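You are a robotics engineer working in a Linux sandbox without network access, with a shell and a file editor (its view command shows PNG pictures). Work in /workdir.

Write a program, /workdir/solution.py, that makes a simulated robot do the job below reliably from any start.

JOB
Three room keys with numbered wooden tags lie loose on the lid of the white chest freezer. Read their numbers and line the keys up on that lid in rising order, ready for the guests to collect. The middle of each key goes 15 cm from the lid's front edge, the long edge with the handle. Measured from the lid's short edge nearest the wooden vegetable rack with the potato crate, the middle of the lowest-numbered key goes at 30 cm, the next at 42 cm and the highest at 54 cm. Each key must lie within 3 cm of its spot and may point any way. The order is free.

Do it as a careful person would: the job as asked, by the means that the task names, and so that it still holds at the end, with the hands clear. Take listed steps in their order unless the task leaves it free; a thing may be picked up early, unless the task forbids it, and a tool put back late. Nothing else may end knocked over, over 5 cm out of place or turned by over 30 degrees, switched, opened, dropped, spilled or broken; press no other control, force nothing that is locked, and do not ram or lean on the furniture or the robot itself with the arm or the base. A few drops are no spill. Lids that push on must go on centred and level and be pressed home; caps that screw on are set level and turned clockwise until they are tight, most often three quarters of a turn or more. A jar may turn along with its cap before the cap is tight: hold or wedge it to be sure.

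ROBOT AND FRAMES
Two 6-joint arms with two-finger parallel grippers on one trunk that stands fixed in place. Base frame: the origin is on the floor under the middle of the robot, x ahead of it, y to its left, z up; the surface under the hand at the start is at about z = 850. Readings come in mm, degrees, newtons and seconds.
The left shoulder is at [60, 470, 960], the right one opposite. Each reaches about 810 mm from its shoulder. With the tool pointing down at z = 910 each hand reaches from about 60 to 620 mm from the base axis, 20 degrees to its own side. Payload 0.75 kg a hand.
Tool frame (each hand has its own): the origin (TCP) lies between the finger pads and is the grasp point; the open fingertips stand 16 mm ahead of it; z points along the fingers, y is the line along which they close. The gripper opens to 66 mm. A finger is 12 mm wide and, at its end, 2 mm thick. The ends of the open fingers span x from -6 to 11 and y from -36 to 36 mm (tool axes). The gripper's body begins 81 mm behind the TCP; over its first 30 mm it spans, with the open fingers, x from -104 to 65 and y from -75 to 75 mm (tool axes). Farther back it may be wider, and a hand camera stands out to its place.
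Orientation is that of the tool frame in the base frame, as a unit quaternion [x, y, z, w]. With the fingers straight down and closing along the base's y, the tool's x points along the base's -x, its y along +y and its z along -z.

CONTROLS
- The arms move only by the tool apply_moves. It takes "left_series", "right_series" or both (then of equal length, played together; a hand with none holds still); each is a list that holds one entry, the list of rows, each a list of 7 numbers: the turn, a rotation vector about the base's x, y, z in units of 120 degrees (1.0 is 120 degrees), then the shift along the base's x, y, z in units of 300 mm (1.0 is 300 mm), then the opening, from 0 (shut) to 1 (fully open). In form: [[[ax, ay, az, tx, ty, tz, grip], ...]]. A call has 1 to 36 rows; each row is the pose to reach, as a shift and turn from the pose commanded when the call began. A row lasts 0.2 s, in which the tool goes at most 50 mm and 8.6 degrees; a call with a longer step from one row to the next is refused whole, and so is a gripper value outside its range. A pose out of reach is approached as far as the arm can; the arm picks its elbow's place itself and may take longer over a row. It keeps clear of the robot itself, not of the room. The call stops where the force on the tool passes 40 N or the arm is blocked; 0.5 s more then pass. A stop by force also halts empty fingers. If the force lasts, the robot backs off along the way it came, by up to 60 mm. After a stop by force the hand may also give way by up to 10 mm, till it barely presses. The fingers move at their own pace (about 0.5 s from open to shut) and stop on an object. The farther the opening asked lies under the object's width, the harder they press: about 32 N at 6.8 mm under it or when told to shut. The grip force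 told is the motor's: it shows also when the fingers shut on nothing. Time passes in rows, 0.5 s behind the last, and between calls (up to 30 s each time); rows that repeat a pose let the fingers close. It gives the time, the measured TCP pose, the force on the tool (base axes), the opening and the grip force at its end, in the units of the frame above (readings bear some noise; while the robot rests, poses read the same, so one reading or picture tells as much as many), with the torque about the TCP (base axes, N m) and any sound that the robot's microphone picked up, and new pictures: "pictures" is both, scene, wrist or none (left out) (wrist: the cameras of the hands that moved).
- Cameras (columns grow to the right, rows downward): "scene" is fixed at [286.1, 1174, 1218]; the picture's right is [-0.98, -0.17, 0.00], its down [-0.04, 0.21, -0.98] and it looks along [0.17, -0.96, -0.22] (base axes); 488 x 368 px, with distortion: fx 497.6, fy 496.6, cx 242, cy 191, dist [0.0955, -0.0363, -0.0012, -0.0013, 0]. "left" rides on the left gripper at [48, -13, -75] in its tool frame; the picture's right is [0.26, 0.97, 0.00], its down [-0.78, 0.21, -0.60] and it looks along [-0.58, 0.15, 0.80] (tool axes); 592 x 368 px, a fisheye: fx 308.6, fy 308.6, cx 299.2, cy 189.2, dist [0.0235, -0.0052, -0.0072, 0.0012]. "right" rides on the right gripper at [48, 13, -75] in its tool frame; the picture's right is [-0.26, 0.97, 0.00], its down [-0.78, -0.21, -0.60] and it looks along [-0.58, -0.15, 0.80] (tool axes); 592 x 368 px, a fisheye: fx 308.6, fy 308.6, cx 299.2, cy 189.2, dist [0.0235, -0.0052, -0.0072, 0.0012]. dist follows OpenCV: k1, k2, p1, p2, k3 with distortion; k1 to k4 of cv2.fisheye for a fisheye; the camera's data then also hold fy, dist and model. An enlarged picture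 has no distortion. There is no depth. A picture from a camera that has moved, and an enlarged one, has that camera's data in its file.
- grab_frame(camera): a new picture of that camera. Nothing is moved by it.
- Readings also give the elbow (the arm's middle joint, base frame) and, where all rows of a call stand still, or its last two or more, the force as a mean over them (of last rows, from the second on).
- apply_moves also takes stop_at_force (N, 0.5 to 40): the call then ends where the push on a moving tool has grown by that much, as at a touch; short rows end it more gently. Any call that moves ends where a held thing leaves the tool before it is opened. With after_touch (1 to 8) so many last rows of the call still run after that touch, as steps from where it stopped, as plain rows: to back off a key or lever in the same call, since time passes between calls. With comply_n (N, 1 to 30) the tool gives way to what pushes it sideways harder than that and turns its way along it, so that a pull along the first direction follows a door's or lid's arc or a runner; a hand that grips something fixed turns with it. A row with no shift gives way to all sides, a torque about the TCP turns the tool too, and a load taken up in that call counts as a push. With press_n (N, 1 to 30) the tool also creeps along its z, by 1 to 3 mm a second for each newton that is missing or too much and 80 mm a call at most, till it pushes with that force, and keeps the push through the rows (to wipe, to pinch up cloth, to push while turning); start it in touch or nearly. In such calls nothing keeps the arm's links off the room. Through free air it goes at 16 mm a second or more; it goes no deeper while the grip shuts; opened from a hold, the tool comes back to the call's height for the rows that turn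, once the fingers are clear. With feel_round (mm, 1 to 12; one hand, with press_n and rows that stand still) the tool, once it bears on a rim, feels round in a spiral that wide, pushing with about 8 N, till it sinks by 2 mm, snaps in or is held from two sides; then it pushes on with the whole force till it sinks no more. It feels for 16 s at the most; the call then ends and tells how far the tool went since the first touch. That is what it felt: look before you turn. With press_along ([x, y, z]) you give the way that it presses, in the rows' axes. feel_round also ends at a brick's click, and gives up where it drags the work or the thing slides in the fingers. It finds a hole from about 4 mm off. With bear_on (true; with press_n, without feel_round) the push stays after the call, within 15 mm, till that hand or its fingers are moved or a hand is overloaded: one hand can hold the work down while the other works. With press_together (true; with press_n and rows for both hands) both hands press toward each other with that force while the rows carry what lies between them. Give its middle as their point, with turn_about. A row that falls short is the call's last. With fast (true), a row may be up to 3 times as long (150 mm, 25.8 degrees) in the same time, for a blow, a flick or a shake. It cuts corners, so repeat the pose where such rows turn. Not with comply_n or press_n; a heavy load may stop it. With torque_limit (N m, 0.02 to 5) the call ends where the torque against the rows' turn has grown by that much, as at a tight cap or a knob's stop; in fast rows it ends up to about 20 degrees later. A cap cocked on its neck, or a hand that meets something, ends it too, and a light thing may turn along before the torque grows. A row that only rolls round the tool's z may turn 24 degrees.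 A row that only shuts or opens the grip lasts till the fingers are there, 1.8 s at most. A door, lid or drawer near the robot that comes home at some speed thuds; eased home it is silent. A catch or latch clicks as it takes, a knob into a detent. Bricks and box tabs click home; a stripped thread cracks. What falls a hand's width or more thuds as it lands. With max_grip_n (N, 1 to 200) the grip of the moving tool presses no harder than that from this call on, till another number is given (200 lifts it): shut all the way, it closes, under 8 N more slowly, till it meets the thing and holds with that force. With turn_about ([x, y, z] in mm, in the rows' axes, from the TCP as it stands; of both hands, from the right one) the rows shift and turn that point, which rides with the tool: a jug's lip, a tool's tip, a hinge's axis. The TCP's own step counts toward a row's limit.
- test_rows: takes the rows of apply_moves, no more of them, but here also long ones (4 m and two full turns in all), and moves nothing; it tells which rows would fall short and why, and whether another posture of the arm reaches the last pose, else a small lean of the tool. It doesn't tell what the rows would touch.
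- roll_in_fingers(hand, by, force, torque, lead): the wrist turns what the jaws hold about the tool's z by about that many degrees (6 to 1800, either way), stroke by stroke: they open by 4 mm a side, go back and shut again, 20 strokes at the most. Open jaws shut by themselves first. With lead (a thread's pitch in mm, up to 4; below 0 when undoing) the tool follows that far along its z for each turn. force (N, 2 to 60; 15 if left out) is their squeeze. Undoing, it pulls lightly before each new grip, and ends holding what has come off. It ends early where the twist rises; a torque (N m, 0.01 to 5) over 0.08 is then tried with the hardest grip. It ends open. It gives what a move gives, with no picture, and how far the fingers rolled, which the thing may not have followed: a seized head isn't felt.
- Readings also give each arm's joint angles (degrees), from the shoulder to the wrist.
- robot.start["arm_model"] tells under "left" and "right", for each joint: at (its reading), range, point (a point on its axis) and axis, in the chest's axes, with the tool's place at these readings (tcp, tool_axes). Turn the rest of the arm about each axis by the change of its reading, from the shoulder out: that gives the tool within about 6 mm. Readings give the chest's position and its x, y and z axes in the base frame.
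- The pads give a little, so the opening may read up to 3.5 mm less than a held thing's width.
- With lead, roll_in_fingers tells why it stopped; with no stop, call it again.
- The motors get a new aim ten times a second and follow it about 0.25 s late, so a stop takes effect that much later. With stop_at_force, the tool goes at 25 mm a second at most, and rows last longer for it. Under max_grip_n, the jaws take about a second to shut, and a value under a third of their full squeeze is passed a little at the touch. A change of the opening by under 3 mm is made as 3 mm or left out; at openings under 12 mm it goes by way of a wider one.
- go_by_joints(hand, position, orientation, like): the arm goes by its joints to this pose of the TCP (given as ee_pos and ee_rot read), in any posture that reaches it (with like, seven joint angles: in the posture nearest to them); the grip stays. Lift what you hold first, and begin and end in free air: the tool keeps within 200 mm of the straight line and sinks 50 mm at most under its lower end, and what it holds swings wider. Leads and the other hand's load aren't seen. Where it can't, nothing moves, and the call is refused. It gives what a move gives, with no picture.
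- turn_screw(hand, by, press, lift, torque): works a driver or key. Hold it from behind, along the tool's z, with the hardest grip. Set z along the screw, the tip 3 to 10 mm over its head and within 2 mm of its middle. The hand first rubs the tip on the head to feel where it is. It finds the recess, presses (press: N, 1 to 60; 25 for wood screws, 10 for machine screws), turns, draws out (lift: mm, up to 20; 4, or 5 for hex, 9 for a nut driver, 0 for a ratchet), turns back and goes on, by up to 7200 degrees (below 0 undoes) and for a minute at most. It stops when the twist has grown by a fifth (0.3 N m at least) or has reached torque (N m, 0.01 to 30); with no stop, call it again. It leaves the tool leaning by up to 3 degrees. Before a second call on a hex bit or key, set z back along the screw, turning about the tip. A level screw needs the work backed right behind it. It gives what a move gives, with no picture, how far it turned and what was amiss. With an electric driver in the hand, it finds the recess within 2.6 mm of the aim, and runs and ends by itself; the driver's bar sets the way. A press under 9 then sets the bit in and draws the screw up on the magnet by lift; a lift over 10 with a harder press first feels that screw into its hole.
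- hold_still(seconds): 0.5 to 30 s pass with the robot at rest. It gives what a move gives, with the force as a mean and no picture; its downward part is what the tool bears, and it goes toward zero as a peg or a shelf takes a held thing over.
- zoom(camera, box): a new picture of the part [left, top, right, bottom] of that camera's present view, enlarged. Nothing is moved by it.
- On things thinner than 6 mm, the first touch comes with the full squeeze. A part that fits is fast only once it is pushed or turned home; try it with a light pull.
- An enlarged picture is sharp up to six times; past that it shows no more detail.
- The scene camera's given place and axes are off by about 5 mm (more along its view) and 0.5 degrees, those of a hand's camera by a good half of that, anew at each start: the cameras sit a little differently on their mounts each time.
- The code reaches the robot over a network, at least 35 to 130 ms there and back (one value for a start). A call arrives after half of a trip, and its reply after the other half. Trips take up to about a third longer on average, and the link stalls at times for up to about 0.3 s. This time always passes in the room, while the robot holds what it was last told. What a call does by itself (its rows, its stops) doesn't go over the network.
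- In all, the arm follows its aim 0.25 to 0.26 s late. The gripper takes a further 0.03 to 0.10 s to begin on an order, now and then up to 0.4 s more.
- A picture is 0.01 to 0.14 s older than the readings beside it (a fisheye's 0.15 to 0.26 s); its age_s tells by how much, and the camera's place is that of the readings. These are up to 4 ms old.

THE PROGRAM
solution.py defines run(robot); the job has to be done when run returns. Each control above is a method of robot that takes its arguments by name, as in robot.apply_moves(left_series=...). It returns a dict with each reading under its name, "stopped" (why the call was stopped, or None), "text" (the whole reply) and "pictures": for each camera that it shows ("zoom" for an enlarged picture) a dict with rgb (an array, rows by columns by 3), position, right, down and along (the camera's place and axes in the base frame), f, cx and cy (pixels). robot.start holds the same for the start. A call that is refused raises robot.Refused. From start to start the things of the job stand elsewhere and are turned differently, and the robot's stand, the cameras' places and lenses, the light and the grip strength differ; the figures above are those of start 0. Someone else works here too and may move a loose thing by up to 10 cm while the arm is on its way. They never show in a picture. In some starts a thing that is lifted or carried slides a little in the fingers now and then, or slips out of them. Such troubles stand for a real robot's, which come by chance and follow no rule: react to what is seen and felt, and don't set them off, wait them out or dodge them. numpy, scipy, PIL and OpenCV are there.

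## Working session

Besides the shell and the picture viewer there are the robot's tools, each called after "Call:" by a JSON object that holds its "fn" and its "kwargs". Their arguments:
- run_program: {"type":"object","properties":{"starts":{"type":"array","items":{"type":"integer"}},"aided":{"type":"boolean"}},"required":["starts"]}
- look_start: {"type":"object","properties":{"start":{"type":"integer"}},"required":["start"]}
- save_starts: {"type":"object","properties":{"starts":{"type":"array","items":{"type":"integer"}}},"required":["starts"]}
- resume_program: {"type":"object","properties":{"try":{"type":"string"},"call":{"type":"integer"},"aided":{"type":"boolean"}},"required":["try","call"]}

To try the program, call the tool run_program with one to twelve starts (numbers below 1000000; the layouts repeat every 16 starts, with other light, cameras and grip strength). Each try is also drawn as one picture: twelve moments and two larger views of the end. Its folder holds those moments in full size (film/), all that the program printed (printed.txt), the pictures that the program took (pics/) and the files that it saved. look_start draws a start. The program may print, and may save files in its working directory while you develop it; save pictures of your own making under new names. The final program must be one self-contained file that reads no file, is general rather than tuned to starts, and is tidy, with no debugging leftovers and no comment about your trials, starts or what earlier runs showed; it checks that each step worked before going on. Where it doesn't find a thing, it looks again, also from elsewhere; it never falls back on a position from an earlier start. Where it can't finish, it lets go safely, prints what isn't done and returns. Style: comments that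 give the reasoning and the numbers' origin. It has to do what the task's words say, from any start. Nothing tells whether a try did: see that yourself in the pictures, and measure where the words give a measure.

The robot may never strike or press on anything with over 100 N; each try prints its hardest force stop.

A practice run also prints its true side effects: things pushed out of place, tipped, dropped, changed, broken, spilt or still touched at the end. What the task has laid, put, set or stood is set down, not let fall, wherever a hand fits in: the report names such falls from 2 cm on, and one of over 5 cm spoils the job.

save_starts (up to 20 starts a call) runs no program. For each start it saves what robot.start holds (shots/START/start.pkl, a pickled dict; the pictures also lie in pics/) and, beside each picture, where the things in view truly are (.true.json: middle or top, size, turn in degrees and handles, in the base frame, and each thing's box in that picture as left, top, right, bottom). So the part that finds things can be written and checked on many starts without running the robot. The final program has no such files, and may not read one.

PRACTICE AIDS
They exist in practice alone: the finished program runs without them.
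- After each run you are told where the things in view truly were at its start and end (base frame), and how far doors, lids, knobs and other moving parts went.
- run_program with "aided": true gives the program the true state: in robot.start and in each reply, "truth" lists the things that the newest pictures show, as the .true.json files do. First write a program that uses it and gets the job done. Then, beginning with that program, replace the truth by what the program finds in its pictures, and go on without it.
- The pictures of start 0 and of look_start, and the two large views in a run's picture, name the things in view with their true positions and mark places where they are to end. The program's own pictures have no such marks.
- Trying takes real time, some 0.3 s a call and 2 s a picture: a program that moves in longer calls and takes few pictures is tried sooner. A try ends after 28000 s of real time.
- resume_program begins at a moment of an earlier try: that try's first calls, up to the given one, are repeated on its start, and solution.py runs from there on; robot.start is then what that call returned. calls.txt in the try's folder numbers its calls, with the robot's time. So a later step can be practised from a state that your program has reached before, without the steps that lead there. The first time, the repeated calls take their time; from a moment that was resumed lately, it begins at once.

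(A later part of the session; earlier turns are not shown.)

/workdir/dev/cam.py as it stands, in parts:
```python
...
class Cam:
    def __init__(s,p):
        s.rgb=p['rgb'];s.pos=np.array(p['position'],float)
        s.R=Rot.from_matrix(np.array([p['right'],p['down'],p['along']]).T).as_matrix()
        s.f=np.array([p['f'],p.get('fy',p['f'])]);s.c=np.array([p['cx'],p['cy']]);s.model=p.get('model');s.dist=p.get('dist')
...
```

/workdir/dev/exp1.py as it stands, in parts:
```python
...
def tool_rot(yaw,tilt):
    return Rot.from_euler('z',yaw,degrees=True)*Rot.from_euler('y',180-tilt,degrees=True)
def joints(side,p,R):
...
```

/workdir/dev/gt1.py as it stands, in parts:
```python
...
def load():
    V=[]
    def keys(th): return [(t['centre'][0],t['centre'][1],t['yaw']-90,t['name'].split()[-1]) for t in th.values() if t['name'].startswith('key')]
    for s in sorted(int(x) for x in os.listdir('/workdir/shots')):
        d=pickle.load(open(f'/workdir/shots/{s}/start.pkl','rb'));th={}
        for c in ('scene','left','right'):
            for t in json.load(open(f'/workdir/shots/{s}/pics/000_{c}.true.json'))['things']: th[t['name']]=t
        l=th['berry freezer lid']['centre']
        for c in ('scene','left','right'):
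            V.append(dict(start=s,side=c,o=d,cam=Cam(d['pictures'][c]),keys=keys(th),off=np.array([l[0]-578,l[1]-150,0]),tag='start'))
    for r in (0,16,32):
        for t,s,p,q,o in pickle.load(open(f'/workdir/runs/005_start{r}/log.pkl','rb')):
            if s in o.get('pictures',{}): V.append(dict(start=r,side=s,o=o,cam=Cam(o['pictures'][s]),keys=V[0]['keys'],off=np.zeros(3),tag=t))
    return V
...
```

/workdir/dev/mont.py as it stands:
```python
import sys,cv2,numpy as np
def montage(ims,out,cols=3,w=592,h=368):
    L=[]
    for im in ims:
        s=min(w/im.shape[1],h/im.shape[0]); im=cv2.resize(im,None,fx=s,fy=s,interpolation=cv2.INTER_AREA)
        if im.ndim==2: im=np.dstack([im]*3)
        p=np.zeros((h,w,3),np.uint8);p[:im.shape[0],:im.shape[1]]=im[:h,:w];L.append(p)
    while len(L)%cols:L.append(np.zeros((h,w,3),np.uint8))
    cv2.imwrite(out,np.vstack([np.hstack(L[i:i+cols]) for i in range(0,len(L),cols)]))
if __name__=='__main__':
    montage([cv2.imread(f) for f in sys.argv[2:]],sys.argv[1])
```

View /workdir/dev/m.png

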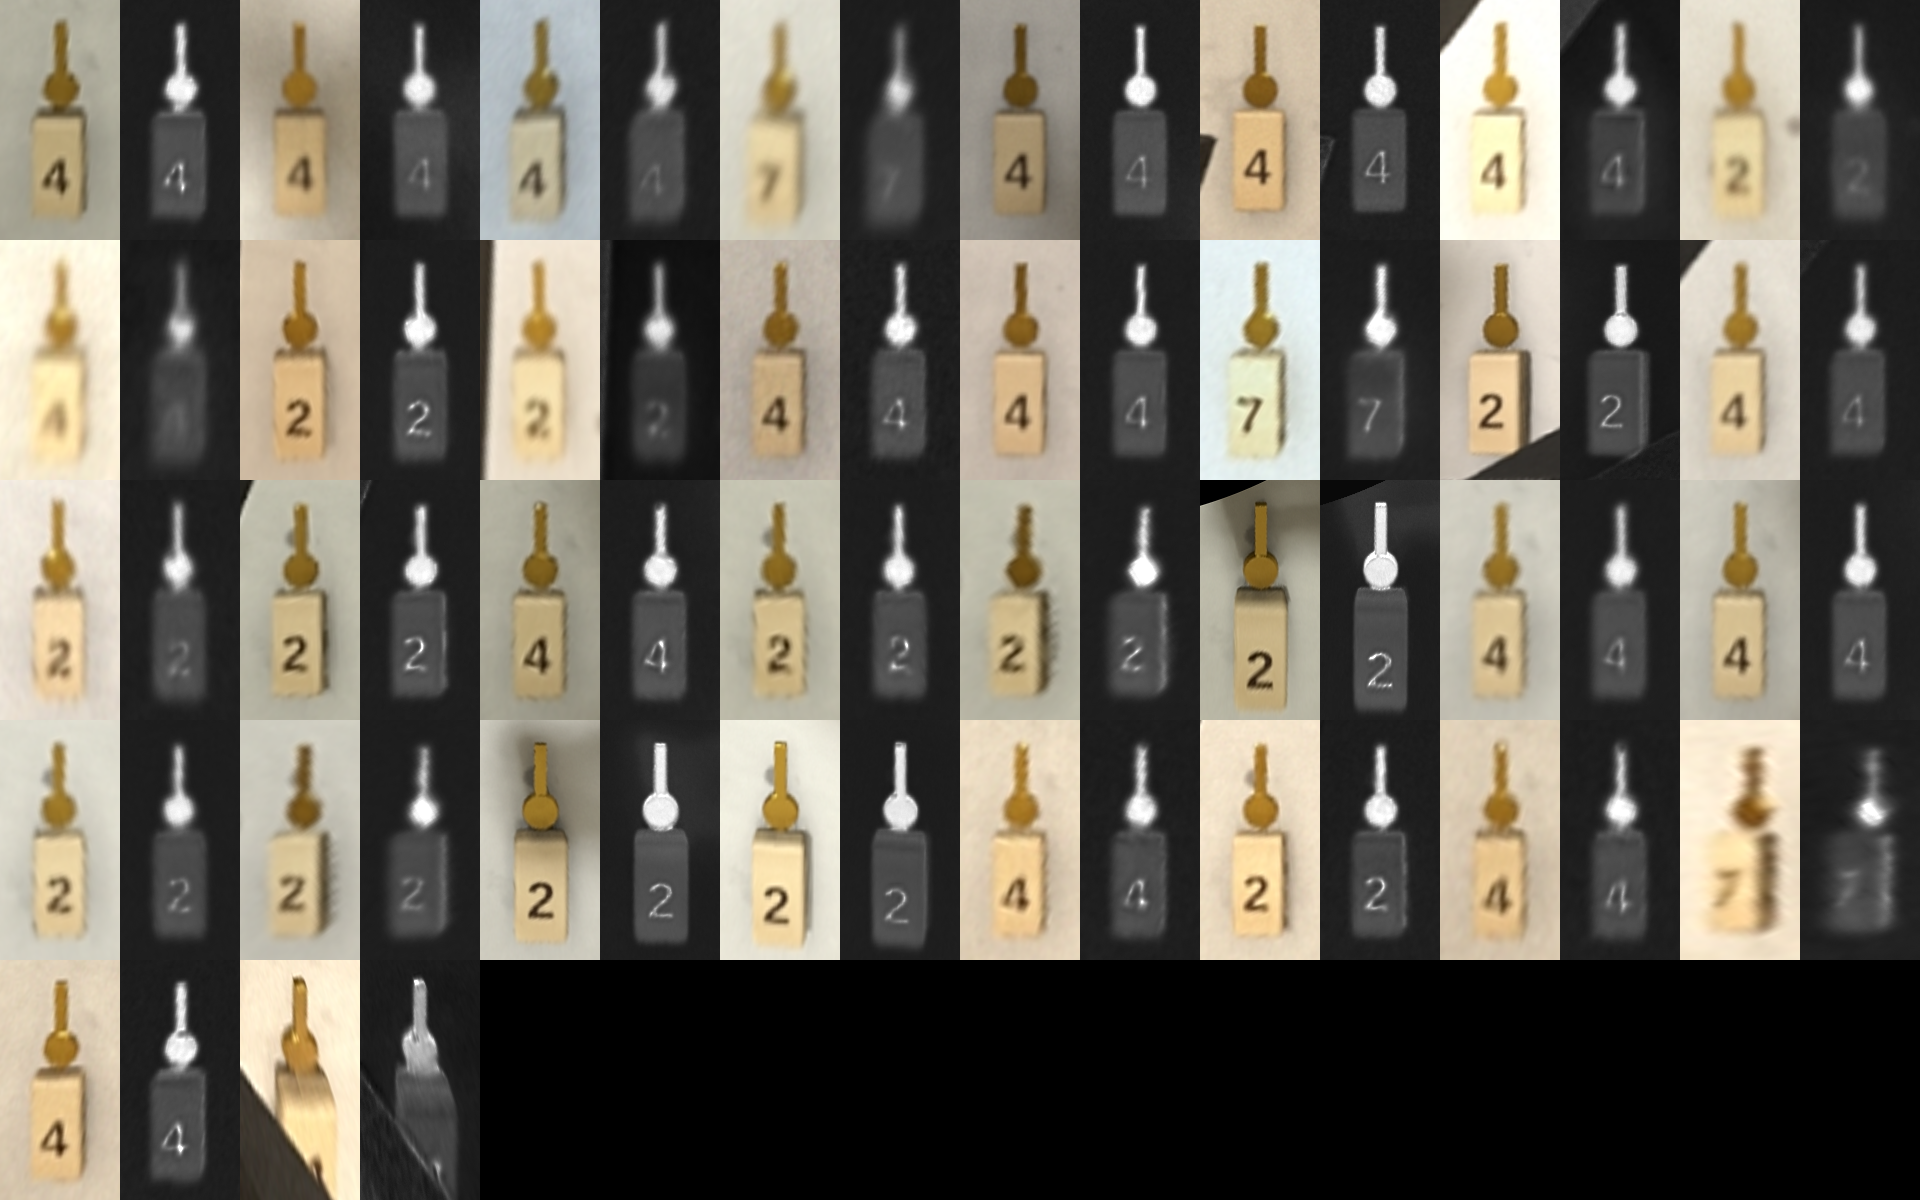

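```bash
cd /workdir/dev; cat > p1_vision.py <<'E'
"""Line up three numbered room keys on the lid of the chest freezer.

The hands' readings are off by some degrees, so each arm is first calibrated on
the lid's outline as its own camera sees it. The keys are found by colour and
shape, read in enlarged pictures, pinched by their tags and carried low to their
spots. A last look measures each key against the lid's edges, and a key that is
off is moved again.

Units are mm and degrees, in the base frame unless a name or comment says "lid".
"""
import copy
import itertools
from dataclasses import dataclass, replace

import cv2
import numpy as np
from PIL import Image, ImageDraw, ImageFont
from scipy import ndimage
from scipy.optimize import least_squares
from scipy.spatial.transform import Rotation

# From the job: the spots of the keys' middles, and the height of the lid.
FROM_FRONT = 150.0
FROM_RACK_END = (300.0, 420.0, 540.0)
ALLOWED_MISS = 30.0
LID_Z = 850.0

# Sizes of the things, measured in top views of the lid.
LID_SIZE = np.array([520.0, 860.0])  # front to back, end to end
LID_THICKNESS = 53.0
LID_ROUNDING = 14.0
# A key, along its axis from its middle; the axis points from blade to tag.
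KEY_END = 46.0
TAG_MIDDLE, TAG_LENGTH, TAG_WIDTH, TAG_HEIGHT = 21.0, 50.0, 26.0, 8.0
BOW_MIDDLE, BOW_RADIUS = -14.0, 8.5
BLADE_MIDDLE, BLADE_LENGTH, BLADE_WIDTH = -32.0, 28.0, 6.0

UP = np.array([0.0, 0.0, 1.0])


def heading(angle):
    """The level unit vector at this angle from the base's x."""
    return np.array([np.cos(np.radians(angle)), np.sin(np.radians(angle))])


def wrapped(angle):
    return (angle + 180.0) % 360.0 - 180.0


def at_height(xy, z):
    xy = np.asarray(xy, float)
    return np.concatenate([xy, np.full(xy.shape[:-1] + (1,), z)], axis=-1)


def grid(first, second):
    return np.stack(np.meshgrid(first, second, indexing="ij"), axis=-1)


@dataclass(eq=False)
class Flat:
    """Something that lies level: its middle, and the turn of its own axes."""
    middle: np.ndarray
    yaw: float

    def axes(self):
        return np.array([heading(self.yaw), heading(self.yaw + 90.0)])

    def to_base(self, own):
        return self.middle + np.asarray(own, float) @ self.axes()

    def to_own(self, xy):
        return (xy - self.middle) @ self.axes().T


class Lid(Flat):
    """The lid; its x runs from the handle to the hinge, its y to the left.

    The freezer backs onto the wall, so the robot faces its handle, and seen
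    from there the vegetable rack stands at its left end.
    """

    def spot(self, rank):
        return self.to_base([FROM_FRONT - LID_SIZE[0] / 2, LID_SIZE[1] / 2 - FROM_RACK_END[rank]])

    def margin(self, xy):
        """How far points lie inside the nearest edge."""
        return (LID_SIZE / 2 - np.abs(self.to_own(xy))).min(axis=-1)


@dataclass(eq=False)
class Key(Flat):
    number: int = None
    rise: float = 0.0  # how far above the lid it seems to be, judged by its size

    def spine(self):
        """Points along the key, from the blade's tip to the tag's end."""
        return self.middle + np.outer(np.linspace(-KEY_END, KEY_END, 9), heading(self.yaw))


# ----------------------------------------------------------------- pictures

class View:
    """A hand camera's picture (fisheye, or plain if enlarged) with its pose."""

    def __init__(self, picture, tcp, tool):
        self.position = np.array(picture["position"], float)
        self.turn = Rotation.from_matrix(
            np.array([picture["right"], picture["down"], picture["along"]]).T)
        self.focal = np.array([picture["f"], picture.get("fy", picture["f"])])
        self.centre = np.array([picture["cx"], picture["cy"]])
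        self.tcp, self.tool = tcp, tool  # as read, never corrected
        # A table of a ray's angle against its radius in the picture serves both ways.
        self.angles = np.linspace(0.0, 1.45, 600)
        if picture.get("model") == "fisheye":
            self.radii = self.angles * np.polyval([*picture["dist"][::-1], 1.0], self.angles ** 2)
        else:
            self.radii = np.tan(self.angles)
        # In logarithms, shade and colour cast only add an offset. The 8 calms
        # the grain in dark parts.
        rgb = picture["rgb"].astype(np.float32) + 8.0
        self.light = np.log(rgb.mean(axis=2))
        self.yellow = np.log(rgb[..., :2].mean(axis=2) / rgb[..., 2])
        self.clear = (~self._fingers()).astype(np.float32)

    def _fingers(self):
        """Pixels hidden by the open fingers: the dark ones near their outline."""
        tip = np.array([[x, y, 20.0] for x in (-12, 14) for y in (28, 42)])
        root = np.array([[x, y, -50.0] for x in (-36, 30) for y in (28, 90)])
        finger = np.concatenate([tip + t * (root - tip) for t in np.linspace(0, 1, 8)])
        near = np.zeros(self.light.shape, np.uint8)
        for side in (1, -1):
            outline = self.pixels(self.tcp + self.tool.apply(finger * [1, side, 1]))
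            cv2.fillConvexPoly(near, cv2.convexHull(outline.astype(np.int32)), 1)
        dark = cv2.blur(self.light, (3, 3)) < np.percentile(self.light, 85) - 0.9
        grey = cv2.blur(self.yellow, (5, 5)) < np.median(self.yellow) + 0.2
        return ndimage.binary_dilation(
            ndimage.binary_opening((near > 0) & dark & grey, iterations=2), iterations=5)

    def moved(self, turn, shift):
        """The same picture from a corrected camera pose."""
        view = copy.copy(self)
        view.turn = Rotation.from_rotvec(turn, degrees=True) * self.turn
        view.position = self.position + shift
        return view

    def pixels(self, points):
        local = (points - self.position) @ self.turn.as_matrix()
        aside = np.linalg.norm(local[..., :2], axis=-1) + 1e-9
        radius = np.interp(np.arctan2(aside, local[..., 2]), self.angles, self.radii)
        return local[..., :2] * (radius / aside)[..., None] * self.focal + self.centre

    def rays(self, pixels):
        flat = (pixels - self.centre) / self.focal
        radius = np.linalg.norm(flat, axis=-1, keepdims=True) + 1e-9
        angle = np.interp(radius, self.radii, self.angles)
        local = np.concatenate([flat / radius * np.sin(angle), np.cos(angle)], axis=-1)
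        return local @ self.turn.as_matrix().T

    def on_plane(self, rays, z):
        """Where rays meet the level plane at z; those that don't fall land far off."""
        fall = np.minimum(rays[..., 2:], -1e-3)
        return self.position[:2] + rays[..., :2] * (z - self.position[2]) / fall

    def top_view(self, xy, z):
        """Light, yellowness and whether it is in sight, for a grid of level points."""
        where = self.pixels(at_height(xy, z)).astype(np.float32)
        light, yellow, clear = (cv2.remap(image, where, None, cv2.INTER_LINEAR)
                                for image in (self.light, self.yellow, self.clear))
        return light, yellow, clear > 0.99


# ------------------------------------------------------------------ the lid

@dataclass
class Edge:
    """Pixels on a straight line that may be one side of the lid."""
    outward: np.ndarray  # that side's normal in the lid's axes
    pixels: np.ndarray


def edge_candidates(view, lid, outward, count=4):
    """The longest lines near one side of the lid where white ends, going outward.

    A wrong camera pose moves and slants a line in a top view but leaves it
    straight. So the top view is sheared step by step and summed along its rows.
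    """
    cell = 3.0
    along = np.array([-outward[1], outward[0]])
    depths = abs(LID_SIZE @ outward) / 2 + np.arange(-240.0, 330.0, cell)
    reach = abs(LID_SIZE @ along) / 2 + 150.0
    stations = np.arange(-reach, reach, cell)
    light, yellow, seen = view.top_view(lid.to_base(grid(depths, stations) @ [outward, along]), LID_Z)
    # The floor is darker than the lid; wall and wood are yellower.
    white = ndimage.gaussian_filter(light - 2.0 * yellow, 1.0)
    drop = np.roll(white, 2, axis=0) - np.roll(white, -2, axis=0)
    sharp = drop - ndimage.uniform_filter1d(drop, 13, axis=0) > 0.025  # not a soft shadow
    lit = np.roll(light, 4, axis=0) > np.percentile(view.light, 85) - 0.8
    crest = ((drop > 0.06) & sharp & lit & (drop == ndimage.maximum_filter1d(drop, 5, axis=0))
             & ndimage.binary_erosion(seen, iterations=4))
    rows, columns = np.nonzero(crest)
    depth, station = depths[rows], stations[columns]
    slants = np.arange(-0.4, 0.4, 0.005)
    bins = np.arange(depths[0] - reach, depths[-1] + reach, cell)
    edges = []
    while len(edges) < count:
        votes = np.array([np.histogram(depth - slant * station, bins)[0] for slant in slants])
        votes = votes[:, :-1] + votes[:, 1:]
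        best, offset = np.unravel_index(votes.argmax(), votes.shape)
        if votes.max() * cell < 70.0:
            break
        gap = np.abs(depth - slants[best] * station - bins[offset + 1])
        points = np.c_[depth, station][gap < 1.5 * cell]
        points = points[np.argsort(points[:, 1])] @ [outward, along]
        edges.append(Edge(outward, view.pixels(at_height(lid.to_base(points), LID_Z))))
        depth, station = depth[gap > 2 * cell], station[gap > 2 * cell]
    return edges


def edge_misfit(view, lid, edges, samples=8):
    """By how many pixels the edges' rays miss grazing the lid's rounded rim."""
    misfit = []
    for edge in edges:
        rays = view.rays(edge.pixels[np.linspace(2, len(edge.pixels) - 3, samples).astype(int)])
        out, fall = rays[:, :2] @ (edge.outward @ lid.axes()), rays[:, 2]
        to_edge = abs(LID_SIZE @ edge.outward) / 2 - lid.to_own(view.position[:2]) @ edge.outward
        # From outside the lid, its side shows too and the lower rim makes the outline.
        rim_z = LID_Z - (LID_ROUNDING if to_edge > 0 else LID_THICKNESS - LID_ROUNDING)
        to_rim = np.array([to_edge - LID_ROUNDING, rim_z - view.position[2]])
        passes = (to_rim[0] * fall - to_rim[1] * out) / np.hypot(out, fall)
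        distance = np.linalg.norm(to_rim) / np.hypot(out, fall)
        misfit.append((passes - LID_ROUNDING) / distance * view.focal[0])
    return np.concatenate(misfit)


def find_outline(view, lid, lid_doubt):
    """The edges in this view that make up the lid, which lies within about lid_doubt.

    The handle, the freezer's body and the furniture give lines too. Sets of
    three or four lines are tried, the longest first, till one fits a rectangle
    of the lid's size from a likely camera pose.
    """
    sides = [edge_candidates(view, lid, np.array(outward, float)) + [None]
             for outward in ((-1, 0), (1, 0), (0, -1), (0, 1))]
    sets = [[edge for edge in choice if edge] for choice in itertools.product(*sides)]
    sets = sorted((edges for edges in sets if len(edges) >= 3),
                  key=lambda edges: -sum(np.sqrt(len(edge.pixels)) for edge in edges))
    doubt = np.array([4.0, 4.0, 6.0, lid_doubt, lid_doubt, 5.0])  # camera's turn and shift

    def residuals(unknown, edges):
        turn, shift = np.split(unknown * doubt, 2)
        return np.r_[edge_misfit(view.moved(turn, shift), lid, edges), unknown]

    for edges in sets[:150]:
        fit = least_squares(residuals, np.zeros(6), args=(edges,), method="lm", max_nfev=60)
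        if np.sqrt(np.mean(fit.fun[:-6] ** 2)) < 1.3 and np.abs(fit.x).max() < 3.0:
            return edges
    return None


# ----------------------------------------------------------------- the keys

def box_distance(own, middle, length, width, rounding=0.0):
    """Signed distance of points from a rounded box on a key's axis."""
    over = np.abs(own - [middle, 0.0]) - [length / 2 - rounding, width / 2 - rounding]
    return (np.linalg.norm(np.maximum(over, 0.0), axis=-1)
            + np.minimum(over.max(axis=-1), 0.0) - rounding)


def key_cover(view, rays, key, blur):
    """How much of each ray's pixel the brass and the tag of this key would cover."""
    def cut(height):
        return key.to_own(view.on_plane(rays, LID_Z + key.rise + height))

    tag = np.min([box_distance(cut(height), TAG_MIDDLE, TAG_LENGTH, TAG_WIDTH, 2.0)
                  for height in (1.0, TAG_HEIGHT - 1.0)], axis=0)
    brass = np.min([np.minimum(np.linalg.norm(own - [BOW_MIDDLE, 0.0], axis=-1) - BOW_RADIUS,
                               box_distance(own, BLADE_MIDDLE, BLADE_LENGTH, BLADE_WIDTH))
                    for own in (cut(3.0), cut(5.0))], axis=0)
    brass, tag = (0.5 - 0.5 * np.tanh(distance / blur) for distance in (brass, tag))
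    return brass, tag * (1.0 - brass)


def fit_key(view, bow):
    """The key whose bow lies about here, or None if no whole key shows there."""
    span = np.linspace(-72.0, 72.0, 97)
    pixels = view.pixels(at_height(bow + grid(span, span), LID_Z + TAG_HEIGHT / 2))
    pixels = np.unique(np.round(pixels).astype(int).reshape(-1, 2), axis=0)
    pixels = pixels[np.all((pixels >= 0) & (pixels < view.light.shape[::-1]), axis=1)]
    pixels = pixels[view.clear[pixels[:, 1], pixels[:, 0]] > 0]
    yellow = view.yellow[pixels[:, 1], pixels[:, 0]]
    # Brass reads 1.0 and wood 0.3 above the lid; the cap lets both weigh alike.
    yellow = np.clip(yellow - np.median(yellow), -0.1, 0.6)
    rays = view.rays(pixels)
    blur = 1.5 * np.linalg.norm(at_height(bow, LID_Z) - view.position) / view.focal[0]

    def shades(key, chosen):
        cover = np.c_[(*key_cover(view, rays[chosen], key, blur), np.ones(len(rays[chosen])))]
        shade = np.linalg.lstsq(cover, yellow[chosen], rcond=None)[0]
        return shade, cover @ shade - yellow[chosen]

    first = min((Key(bow - BOW_MIDDLE * heading(yaw), yaw) for yaw in range(-180, 180, 10)),
                key=lambda key: np.sum(shades(key, slice(None, None, 3))[1] ** 2))
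    own = first.to_own(view.on_plane(rays, LID_Z + TAG_HEIGHT / 2))
    near = box_distance(own, 0.0, 2 * KEY_END, TAG_WIDTH) < 14.0
    if near.sum() < 100:
        return None

    def varied(change):
        return Key(first.middle + change[:2], wrapped(first.yaw + change[2]), rise=change[3])

    fit = least_squares(lambda change: np.r_[shades(varied(change), near)[1], 0.04 * change[3]],
                        np.zeros(4), max_nfev=30)
    key = varied(fit.x)
    (brass, tag, _), rest = shades(key, near)
    explained = 1.0 - rest.var() / yellow[near].var()
    outline = key.to_base(grid(np.linspace(-KEY_END, KEY_END, 20), np.linspace(-10, 10, 5)))
    in_sight = view.top_view(outline, LID_Z + key.rise + TAG_HEIGHT / 2)[2].mean()
    key.info = (round(explained, 2), round(brass, 2), round(tag, 2), round(in_sight, 2))  # DEV
    if explained > 0.6 and brass > tag > 0.06 and in_sight > 0.8:
        return key
    return None


def find_keys(view, lid):
    """All keys that lie whole in this view; a round patch of brass marks each."""
    cell = 2.0
    points = lid.to_base(grid(*(np.arange(-half, half, cell) for half in LID_SIZE / 2 - 15.0)))
    _, yellow, seen = view.top_view(points, LID_Z + TAG_HEIGHT / 2)
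    # Under 15 degrees of sight, a top view smears too much to show a shape.
    aside = np.linalg.norm(points - view.position[:2], axis=-1)
    seen &= view.position[2] - LID_Z > aside * np.tan(np.radians(15.0))
    if not seen.any():
        return []
    brass = ndimage.gaussian_filter(np.where(seen, yellow - np.median(yellow[seen]), 0.0), 4.5 / cell)
    peaks = (brass > 0.3) & (brass == ndimage.maximum_filter(brass, 11))
    keys = []
    for bow in points[peaks][np.argsort(-brass[peaks])][:12]:
        if all(np.linalg.norm(key.spine() - bow, axis=1).min() > 15.0 for key in keys):
            key = fit_key(view, bow)
            if key and all(np.linalg.norm(key.middle - other.middle) > 15.0 for other in keys):
                keys.append(key)
    return keys


def glyph(ink):
    """A figure's ink, scaled to a set height and softened, as a unit vector."""
    rows, columns = np.nonzero(ink)
    ink = ink[rows.min():rows.max() + 1, columns.min():columns.max() + 1].astype(np.float32)
    # Widths differ between typefaces, so they are evened out, except for a narrow 1.
    width = 20 if ink.shape[1] > 0.52 * ink.shape[0] else 12
    ink = cv2.resize(ink, (width, 28), interpolation=cv2.INTER_AREA)
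    soft = ndimage.gaussian_filter(np.pad(ink, ((2, 2), (12 - width // 2,) * 2)), 1.2).ravel()
    soft -= soft.mean()
    return soft / np.linalg.norm(soft)


def digit_glyphs():
    """Samples of the ten digits in the typefaces built into PIL and OpenCV."""
    samples = []
    for digit, bold in itertools.product(range(10), range(3)):
        sheet = Image.new("L", (100, 100))
        ImageDraw.Draw(sheet).text((20, 10), str(digit), fill=255, stroke_width=bold + 1,
                                   font=ImageFont.load_default(64))
        drawn = cv2.putText(np.zeros((100, 100), np.uint8), str(digit), (20, 75),
                            cv2.FONT_HERSHEY_SIMPLEX, 2.2, 255, 5 + 2 * bold)
        samples += [glyph(np.array(sheet) > 127), glyph(drawn > 127)]
    return np.array(samples).reshape(10, -1, len(samples[0]))


def read_number(view, key):
    """The number on this key's tag, or None unless every figure is plain.

    It stands upright when the blade points up, as it does in this top view.
    """
    cell = 0.2
    face = grid(TAG_MIDDLE + np.arange(-21.0, 21.0, cell), np.arange(-11.5, 11.5, cell))
    light, _, _ = view.top_view(key.to_base(face), LID_Z + key.rise + TAG_HEIGHT)
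    light = np.exp(ndimage.gaussian_filter(light, 1.0))
    wood, darkest = np.median(light), np.percentile(light, 2)
    if darkest > 0.75 * wood:
        return None
    blots, _ = ndimage.label(light < (wood + darkest) / 2)
    samples = digit_glyphs()
    figures = []
    for label, (rows, columns) in enumerate(ndimage.find_objects(blots), 1):
        inside = (min(rows.start, columns.start) > 0
                  and rows.stop < light.shape[0] and columns.stop < light.shape[1])
        if inside and (rows.stop - rows.start) * cell > 7.0:
            likeness = (samples @ glyph(blots == label)).max(axis=1)
            second, best = np.sort(likeness)[-2:]
            print("   digit", likeness.argmax(), round(best, 2), round(second, 2))  # DEV
            if best < 0.7 or best - second < 0.04:
                return None
            figures.append((columns.start, str(likeness.argmax())))
    return int("".join(digit for _, digit in sorted(figures))) if figures else None
E
cat > t1.py <<'E'
from p1_vision import *
import gt1,pickle,time,io,contextlib
from mont import montage
np.set_printoptions(suppress=True,linewidth=200,legacy='1.25')
V=[v for v in gt1.load() if v['side']!='scene'];G=pickle.load(open('gt.pkl','rb'))
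ims=[]
for v,g in zip(V,G):
    o=v['o'];s=v['side']
    if o[s+'_ee_pos'][2]<1030 or abs(o[s+'_ee_pos'][1])>500 or (v['tag']!='start' and v['start']):continue
    view=View(o['pictures'][s],np.array(o[s+'_ee_pos']),Rotation.from_quat(o[s+'_ee_rot']))
    true=Lid(np.array([580,150.])+v['off'][:2],0)
    t=time.time()
    lid=Lid(np.array([560,100.]),0) if s=='left' else true
    E=find_outline(view,lid,100 if s=='left' else 12)
    im=o['pictures'][s]['rgb'][...,::-1].copy();im[view.clear==0,0]=150
    cv2.putText(im,f"{v['start']}",(5,360),0,1,(0,0,255),2)
    if E:
        for e in E:
            for p in e.pixels: cv2.circle(im,(int(p[0]),int(p[1])),1,(0,0,255))
        r=least_squares(lambda x:np.r_[edge_misfit(view.moved(x[:3],x[3:]),true,E),x[:3]/5,x[3:]/8],np.zeros(6))
        w=view.moved(r.x[:3],r.x[3:]);K=find_keys(w,true);out=[]
        for k in K:
            x,y,a,n=min(v['keys'],key=lambda q:np.hypot(*(k.middle-q[:2])))
            with contextlib.redirect_stdout(io.StringIO()): num=read_number(w,k)
            out.append(f"{n}={num} {(k.middle-[x,y]).round(0)} {k.yaw-a:.0f} r{k.rise:.0f} {k.info[0]:.2f}")
        print(v['start'],s[0],len(E),np.sqrt(np.mean(r.fun[:-6]**2)).round(1),(r.x-g[3]).round(1) if g[4]>=6 else 'nogt',' | '.join(out),round(time.time()-t,1))
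    else: print(v['start'],s,'NONE')
    ims.append(im)
montage(ims[:30],'m.png',5,384,239)
E
python3 t1.py
```

```text
0 l 3 0.5 [ 0.   0.4  0.   5.3  5.3 -0.4] four=4 [5. 5.] -0 r-5 0.93 0.4
1 l 3 1.4 [  -3.4   -9.8   -6.1 -262.9   21.2   11.8]  0.1
2 l 3 0.9 [-0.5 -0.6 -1.1 -6.3 16.5 -5.9] four=4 [-1.  7.] -1 r-5 0.95 | seven=7 [-5.  4.] -4 r-9 0.93 0.3
3 l 3 0.7 [ 0.  -0.  -0.4  2.   9.2 -4.3] four=4 [3. 8.] 0 r-6 0.95 | seven=7 [3. 4.] -4 r-8 0.82 0.4
4 l 3 0.5 [0.  0.4 0.1 6.3 3.  0.5] two=2 [6. 3.] 0 r-5 0.96 | four=4 [7. 3.] -1 r-5 0.95 0.3
4 r 3 1.0 nogt seven=7 [15. -5.] -1 r-6 0.95 0.3
5 l 3 1.0 [-0.8 -0.9 -1.8 -7.5 25.3 -9.1]  0.2
6 l 3 1.0 nogt four=4 [22. -1.] 2 r-9 0.96 | two=2 [27. -1.] 2 r-13 0.95 0.4
6 r 3 1.1 nogt seven=7 [-3. -1.] -2 r-2 0.92 0.2
7 l 3 0.6 [ 0.2  0.4  0.4  7.   0.4 -0.8] two=2 [5. 4.] 1 r0 0.89 0.3
7 right NONE
8 l 3 0.8 [ 0.3  0.4  0.4  7.6  2.  -1.9] four=4 [5. 4.] 1 r-5 0.95 0.3
8 r 3 0.5 nogt seven=7 [-8. -2.] -0 r1 0.93 0.2
9 l 3 0.6 [ 0.2  0.6  0.3  9.8  3.1 -1.2] four=4 [7. 5.] 0 r-5 0.95 | two=2 [10. -0.] -1 r-9 0.93 0.4
10 l 3 1.0 [-1.1  0.3 -2.2 -6.7 14.   8.3] four=4 [ 1. -7.] -3 r-3 0.95 0.2
11 l 3 0.4 nogt four=4 [2. 9.] -1 r-9 0.94 0.4
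11 r 3 1.2 nogt seven=7 [ -1. -11.] 0 r-8 0.92 0.2
12 l 3 0.5 nogt four=4 [8. 4.] -0 r-8 0.95 | seven=7 [ 9. -5.] -2 r-13 0.90 0.3
13 l 3 0.9 [-0.2 -0.3 -0.5 -1.1 11.1 -3.8] four=4 [-2.  7.] -1 r-2 0.93 0.2
13 r 3 0.9 nogt seven=7 [-8. -6.] 0 r-3 0.94 | two=None [-9. -7.] 3 r-2 0.93 0.3
14 l 3 1.0 [-0.1  0.4 -0.1  2.1  2.4  2.6] two=2 [2. 0.] 0 r-3 0.96 | four=4 [4. 3.] 0 r-4 0.95 0.4
14 right NONE
15 l 3 1.0 [ -0.2   0.1  -0.  -10.9  -0.8   6. ] two=2 [-8. -4.] 0 r1 0.94 | four=4 [-5. -2.] -1 r-0 0.93 0.3
15 r 3 0.8 nogt seven=7 [-12.   1.] 0 r2 0.94 0.2
16 l 3 1.3 [  1.6   2.7   3.6  40.  -29.9  10.2] four=4 [27.  2.] 4 r-11 0.95 0.4
17 l 3 0.5 [ 0.3  0.9  0.5 10.1 -1.6  3.8] two=2 [7. 2.] 1 r-4 0.93 | four=4 [8. 2.] -0 r-5 0.93 0.4
17 r 3 0.5 nogt seven=7 [-13.   0.] -1 r3 0.91 0.3
18 left NONE
35 l 4 1.0 nogt four=4 [-3.  3.] -0 r-1 0.93 0.5
52 l 3 0.8 nogt four=4 [16.  4.] 1 r-8 0.94 0.4
69 l 4 0.7 [-0.2  0.3 -0.1 -0.2  3.3  3.5] four=4 [-0. -0.] -1 r-2 0.95 | two=2 [ 1. -0.] 0 r-2 0.95 0.3
86 l 3 0.9 nogt four=4 [19.  0.] 2 r-8 0.95 | two=None [24.  1.] 2 r-12 0.95 0.3
103 left NONE
777 l 3 0.6 [ 0.2  0.4  0.2  8.   3.7 -1.8] two=2 [7. 3.] -1 r-5 0.88 | four=4 [7. 5.] 0 r-7 0.94 0.4
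1000 l 3 0.6 nogt four=4 [8. 4.] -0 r-7 0.96 0.2
2001 r 3 1.0 [ 0.   0.2  0.1 -9.7  0.8  6.4] seven=7 [-8. -1.] -1 r2 0.93 0.2
4242 l 3 1.0 [-0.5 -0.9 -1.4 -6.5 20.5 -9.2] seven=7 [-8. 12.] -4 r-6 0.89 | four=4 [-3.  9.] -2 r-2 0.93 0.3
30010 left NONE
30010 r 3 1.1 nogt seven=None [-8. -5.] -0 r0 0.94 0.2
40011 l 3 0.6 nogt four=4 [7. 1.] 1 r1 0.91 0.2
123456 l 3 0.7 [-0.3 -0.3 -0.9 -3.6 13.4 -3.2] four=4 [-1.  6.] -1 r-3 0.93 0.2
500012 l 3 0.7 nogt four=4 [4. 5.] -0 r-2 0.93 0.2
600013 l 3 1.0 [-0.6 -0.6 -1.1 -5.8 18.4 -6.5] four=4 [-1.  8.] -2 r-7 0.95 0.3
700014 l 3 0.8 [-0.1 -0.1 -0.3  0.7  9.1 -2.5] two=None [-2.  7.] 0 r1 0.91 | four=1 [1. 6.] 0 r-2 0.94 0.5
800015 l 3 0.7 [ -0.4  -0.3  -0.5 -11.3   8.7   0.4] two=2 [-8.  2.] -0 r-1 0.94 | four=4 [-6.  2.] -1 r-1 0.94 0.3
999999 l 3 0.9 nogt two=4 [13. 11.] 1 r-6 0.95 | four=4 [10. 10.] -0 r-4 0.95 0.3
0 r 3 0.8 nogt seven=7 [-1. -7.] 1 r-6 0.94 0.2
0 l 4 0.4 [-0.   0.9  0.2  6.2  0.8  5.8] two=2 [ 3. -1.] 1 r-3 0.94 | four=4 [4. 1.] -0 r-4 0.94 0.3
0 l 4 1.2 [-0.7  0.5 -0.4  6.1 10.6  0.9] two=2 [3. 4.] -0 r-1 0.93 | four=4 [5. 4.] -1 r-5 0.94 0.4
0 l 4 0.6 [  0.8   0.2  -0.5   4.8 -11.3   5.5] four=4 [  4. -10.] -1 r3 0.93 | two=2 [  4. -10.] -0 r-1 0.93 0.4
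0 l 3 0.6 [-0.   0.1 -0.2  3.7  5.9 -2.2] two=2 [4. 4.] -0 r-5 0.94 | four=4 [5. 5.] -1 r-5 0.94 0.3
0 l 4 1.1 [ 0.5 -0.5  0.7 -8.4 -5.9 -1.7] two=2 [-3.  0.] 1 r-2 0.94 0.4
0 l 3 0.5 [ 0.   0.2  0.1 -4.4  1.9  5. ] two=2 [-2. -3.] -1 r-3 0.92 | seven=7 [ 0. -9.] -4 r-5 0.86 0.5
0 l 3 0.4 [-0.2  0.1 -0.3  3.5 -2.7 -3.1] two=None [ 3. -9.] -2 r-7 0.91 | four=4 [ 5. -7.] -2 r-7 0.93 | seven=None [  3. -11.] -5 r-6 0.86 | seven=None [-156. -121.] -20 r6 0.71 0.5
0 left NONE
```

View /workdir/dev/m.png

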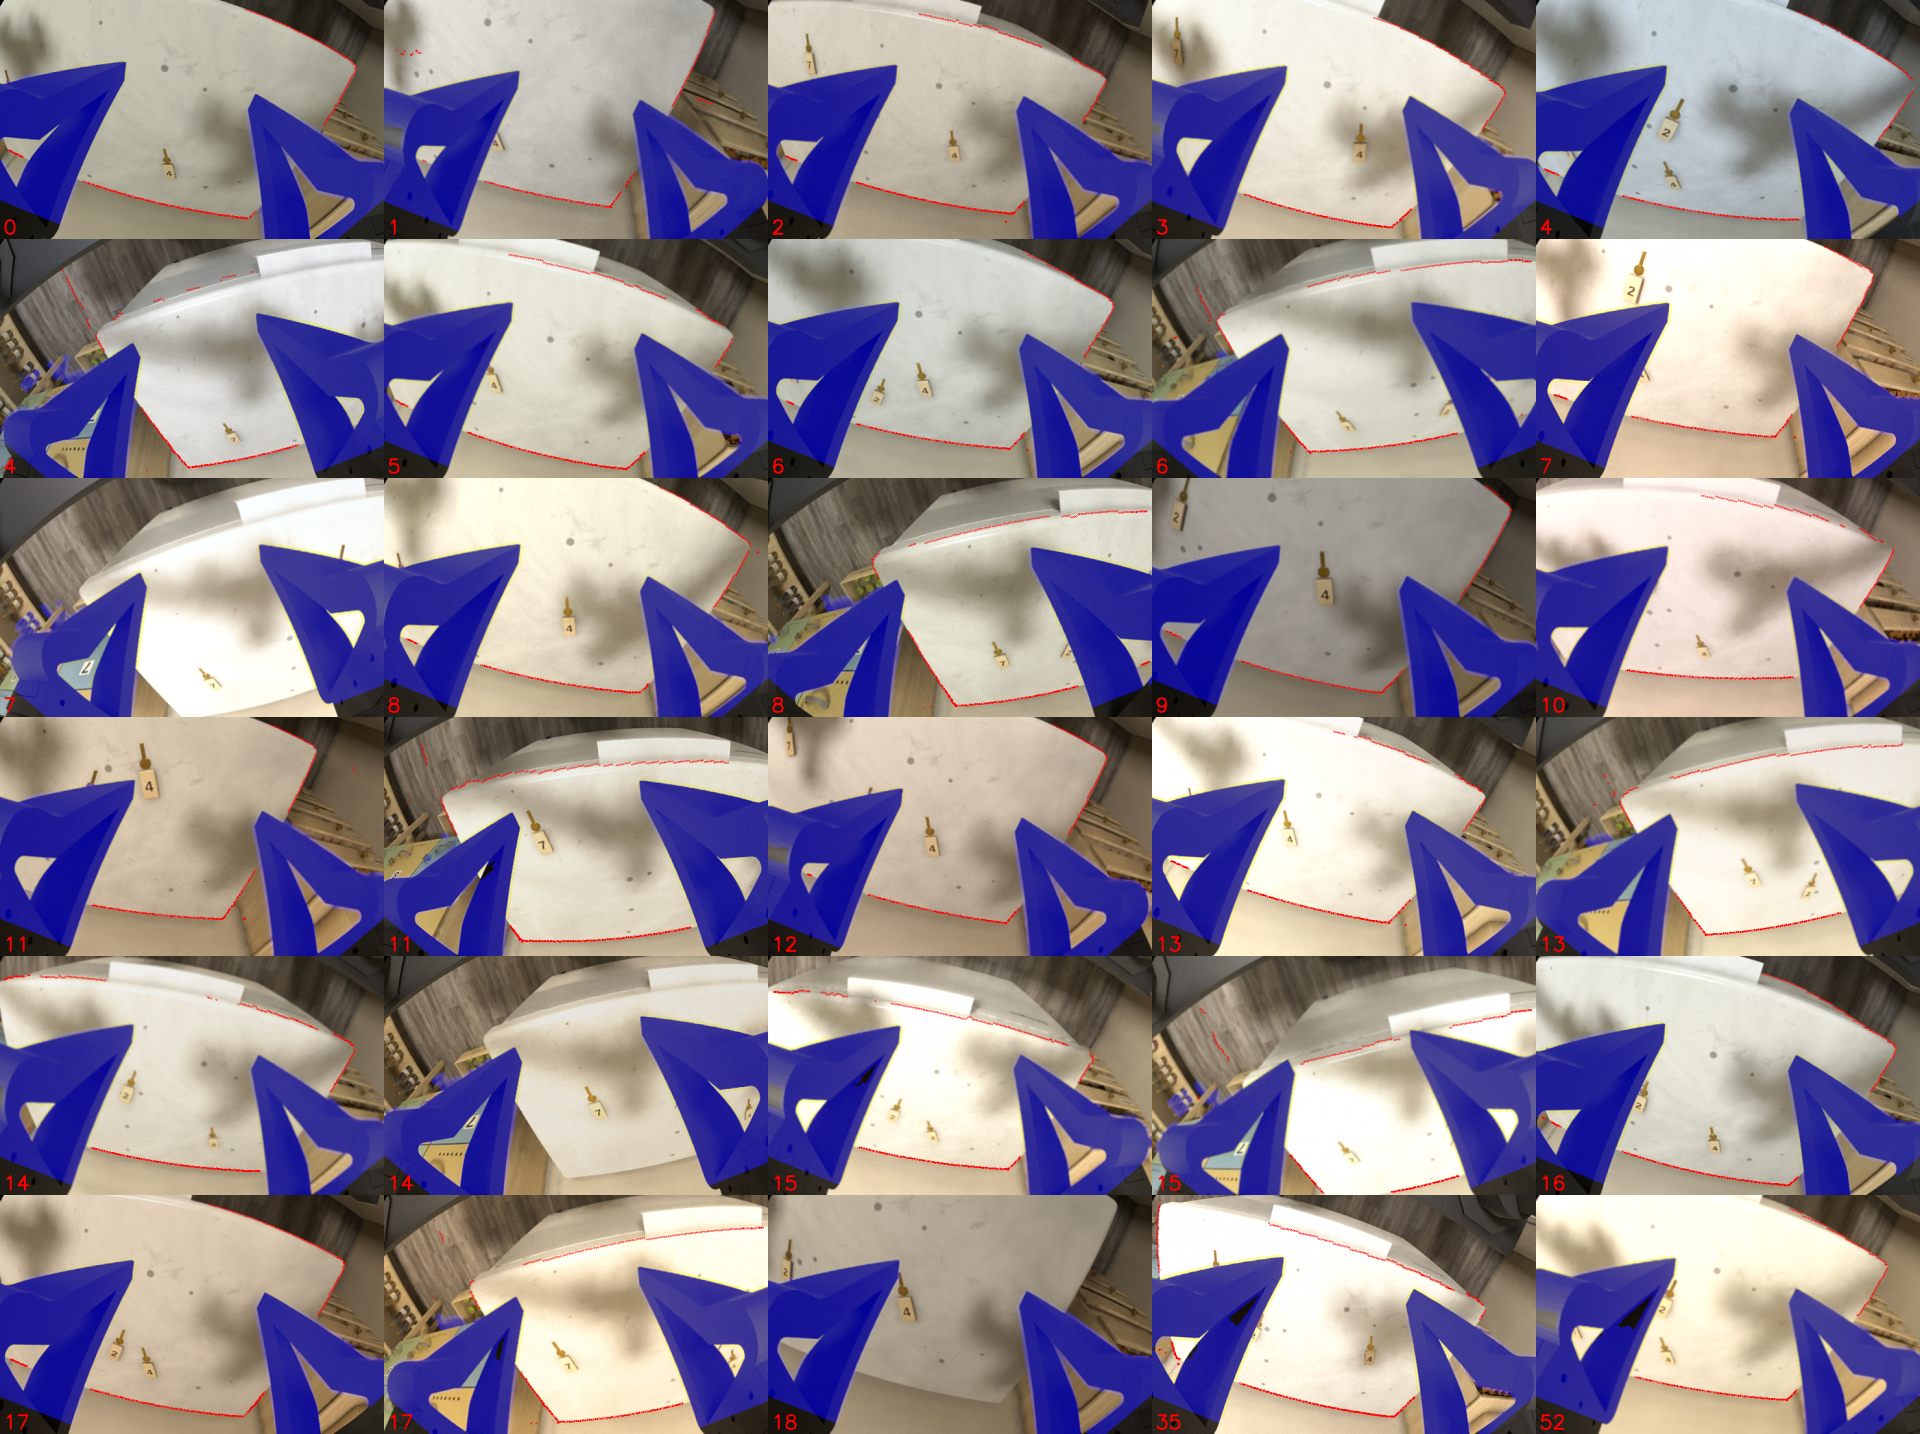

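```bash
cd /workdir/dev; cat > s1.py <<'E'
from p1_vision import *
from exp1 import joints,tool_rot
import pickle
d=pickle.load(open('/workdir/shots/0/start.pkl','rb'))
def sim(side,p,R):
    v=base[side];w=copy.copy(v);dR=R*v.tool.inv();w.turn=dR*v.turn;w.position=p+dR.apply(v.position-v.tcp);return w
base={s:View(d['pictures'][s],np.array(d[s+'_ee_pos']),Rotation.from_quat(d[s+'_ee_rot'])) for s in('left','right')}
def lens(w,c):
    t=np.arange(-430,430,10.);u=np.arange(-260,260,10.);f=t[abs(t)>130]
    E=[np.c_[f*0-260,f],np.c_[t*0+260,t],np.c_[u,u*0-430],np.c_[u,u*0+430]]
    return [int(10*w.top_view((e+c)[None],850)[2].sum()) for e in E]
if __name__=='__main__':
  for v in base.values():
    v.clear=ndimage.binary_erosion(~ndimage.binary_fill_holes(v.clear==0),iterations=12).astype(np.float32)
  for side,ys in(('left',(150,200,250,300,350,400)),('right',(-200,-150,-100,-60))):
    out=[]
    for x in (400,440,480):
      for y in ys:
        for z in (1030,1070,1110,1150):
          for yaw in range(-135,136,15):
            for tilt in (-15,0):
                p=np.array([x,y,z],float);R=tool_rot(yaw,tilt);j=joints(side,p,R)
                if j is None or j[2]<43 or j[4]>118 or abs(j[5])>150:continue
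                w=sim(side,p,R)
                if w.position[0]<395:continue
                l=np.min([lens(w,c) for c in([580,200],[580,100],[630,100])],axis=0)
                out.append((np.sqrt(l).sum()+np.sqrt(l[0]),x,y,z,yaw,tilt,l.tolist(),j.round(0).tolist()))
    out.sort(reverse=True);seen=set()
    for o in out:
        if (o[4],o[5]) not in seen and len(seen)<16: seen.add((o[4],o[5]));print(side,round(o[0]),*o[1:])
E
python3 s1.py
```

```text
left 79 480 400 1150 -90 0 [350, 370, 520, 0] [-9.0, 19.0, 47.0, -0.0, 115.0, 81.0]
left 77 480 400 1150 -105 0 [390, 330, 360, 0] [-9.0, 19.0, 47.0, -0.0, 115.0, 96.0]
left 73 480 400 1150 -120 0 [400, 380, 170, 0] [-9.0, 19.0, 47.0, -0.0, 115.0, 111.0]
left 66 440 400 1150 -75 0 [30, 480, 480, 120] [-10.0, 9.0, 61.0, -0.0, 110.0, 65.0]
left 65 400 250 1150 -120 -15 [340, 400, 70, 0] [-40.0, 14.0, 55.0, 16.0, 113.0, 86.0]
left 63 440 200 1070 30 0 [260, 280, 0, 210] [-35.0, 23.0, 56.0, -0.0, 101.0, -65.0]
left 61 440 200 1070 15 0 [210, 390, 0, 140] [-35.0, 23.0, 56.0, 0.0, 101.0, -50.0]
left 60 480 400 1150 -135 -15 [190, 440, 40, 30] [-16.0, 11.0, 60.0, 13.0, 102.0, 123.0]
left 59 480 400 1070 -60 0 [40, 360, 180, 190] [-9.0, 13.0, 71.0, -0.0, 96.0, 51.0]
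left 56 480 250 1070 45 0 [200, 120, 0, 290] [-28.0, 25.0, 53.0, 0.0, 102.0, -73.0]
left 55 400 350 1150 -105 -15 [310, 400, 0, 0] [-27.0, 4.0, 69.0, 16.0, 110.0, 82.0]
left 55 440 300 1150 90 0 [270, 70, 0, 190] [-24.0, 16.0, 51.0, 0.0, 113.0, -114.0]
left 55 440 350 1110 30 -15 [190, 150, 0, 230] [-12.0, 17.0, 59.0, -11.0, 115.0, -46.0]
left 55 400 250 1150 75 0 [290, 20, 0, 270] [-33.0, 13.0, 55.0, 0.0, 112.0, -108.0]
left 54 440 200 1150 90 -15 [290, 10, 0, 290] [-30.0, 22.0, 43.0, -14.0, 107.0, -125.0]
left 54 480 350 1150 105 -15 [210, 90, 0, 230] [-10.0, 14.0, 55.0, -14.0, 104.0, -119.0]
right 64 400 -200 1110 120 0 [490, 90, 0, 110] [38.0, 17.0, 57.0, 0.0, 106.0, -82.0]
right 61 440 -200 1070 60 0 [100, 280, 220, 90] [35.0, 23.0, 56.0, 0.0, 101.0, -25.0]
right 59 440 -200 1070 75 0 [90, 180, 270, 110] [35.0, 23.0, 56.0, 0.0, 101.0, -40.0]
right 57 400 -200 1110 105 0 [480, 170, 0, 0] [38.0, 17.0, 57.0, 0.0, 106.0, -67.0]
right 55 440 -200 1070 45 0 [50, 550, 150, 30] [35.0, 23.0, 56.0, 0.0, 101.0, -10.0]
right 55 440 -200 1070 90 0 [300, 100, 110, 0] [35.0, 23.0, 56.0, 0.0, 101.0, -55.0]
right 53 400 -200 1150 135 -15 [300, 190, 20, 0] [45.0, 20.0, 47.0, -16.0, 113.0, -96.0]
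right 50 400 -200 1110 120 -15 [280, 270, 0, 0] [45.0, 19.0, 55.0, -15.0, 109.0, -79.0]
right 48 440 -200 1150 -105 -15 [240, 0, 280, 0] [31.0, 18.0, 49.0, 11.0, 102.0, 139.0]
right 47 400 -60 1070 -90 -15 [290, 0, 180, 0] [46.0, 30.0, 45.0, 10.0, 93.0, 138.0]
right 47 440 -200 1070 105 -15 [140, 180, 90, 0] [41.0, 28.0, 49.0, -14.0, 109.0, -68.0]
right 46 480 -200 1070 -120 -15 [200, 0, 300, 0] [30.0, 20.0, 63.0, 8.0, 85.0, 150.0]
right 45 400 -100 1070 -75 -15 [230, 0, 230, 0] [42.0, 25.0, 54.0, 13.0, 94.0, 119.0]
right 43 480 -200 1030 -105 0 [180, 0, 260, 0] [33.0, 30.0, 52.0, -0.0, 98.0, 138.0]
right 41 400 -150 1110 -60 -15 [160, 0, 250, 0] [37.0, 23.0, 50.0, 15.0, 105.0, 101.0]
right 41 400 -100 1030 -90 0 [200, 0, 150, 0] [47.0, 31.0, 51.0, 0.0, 98.0, 137.0]
```

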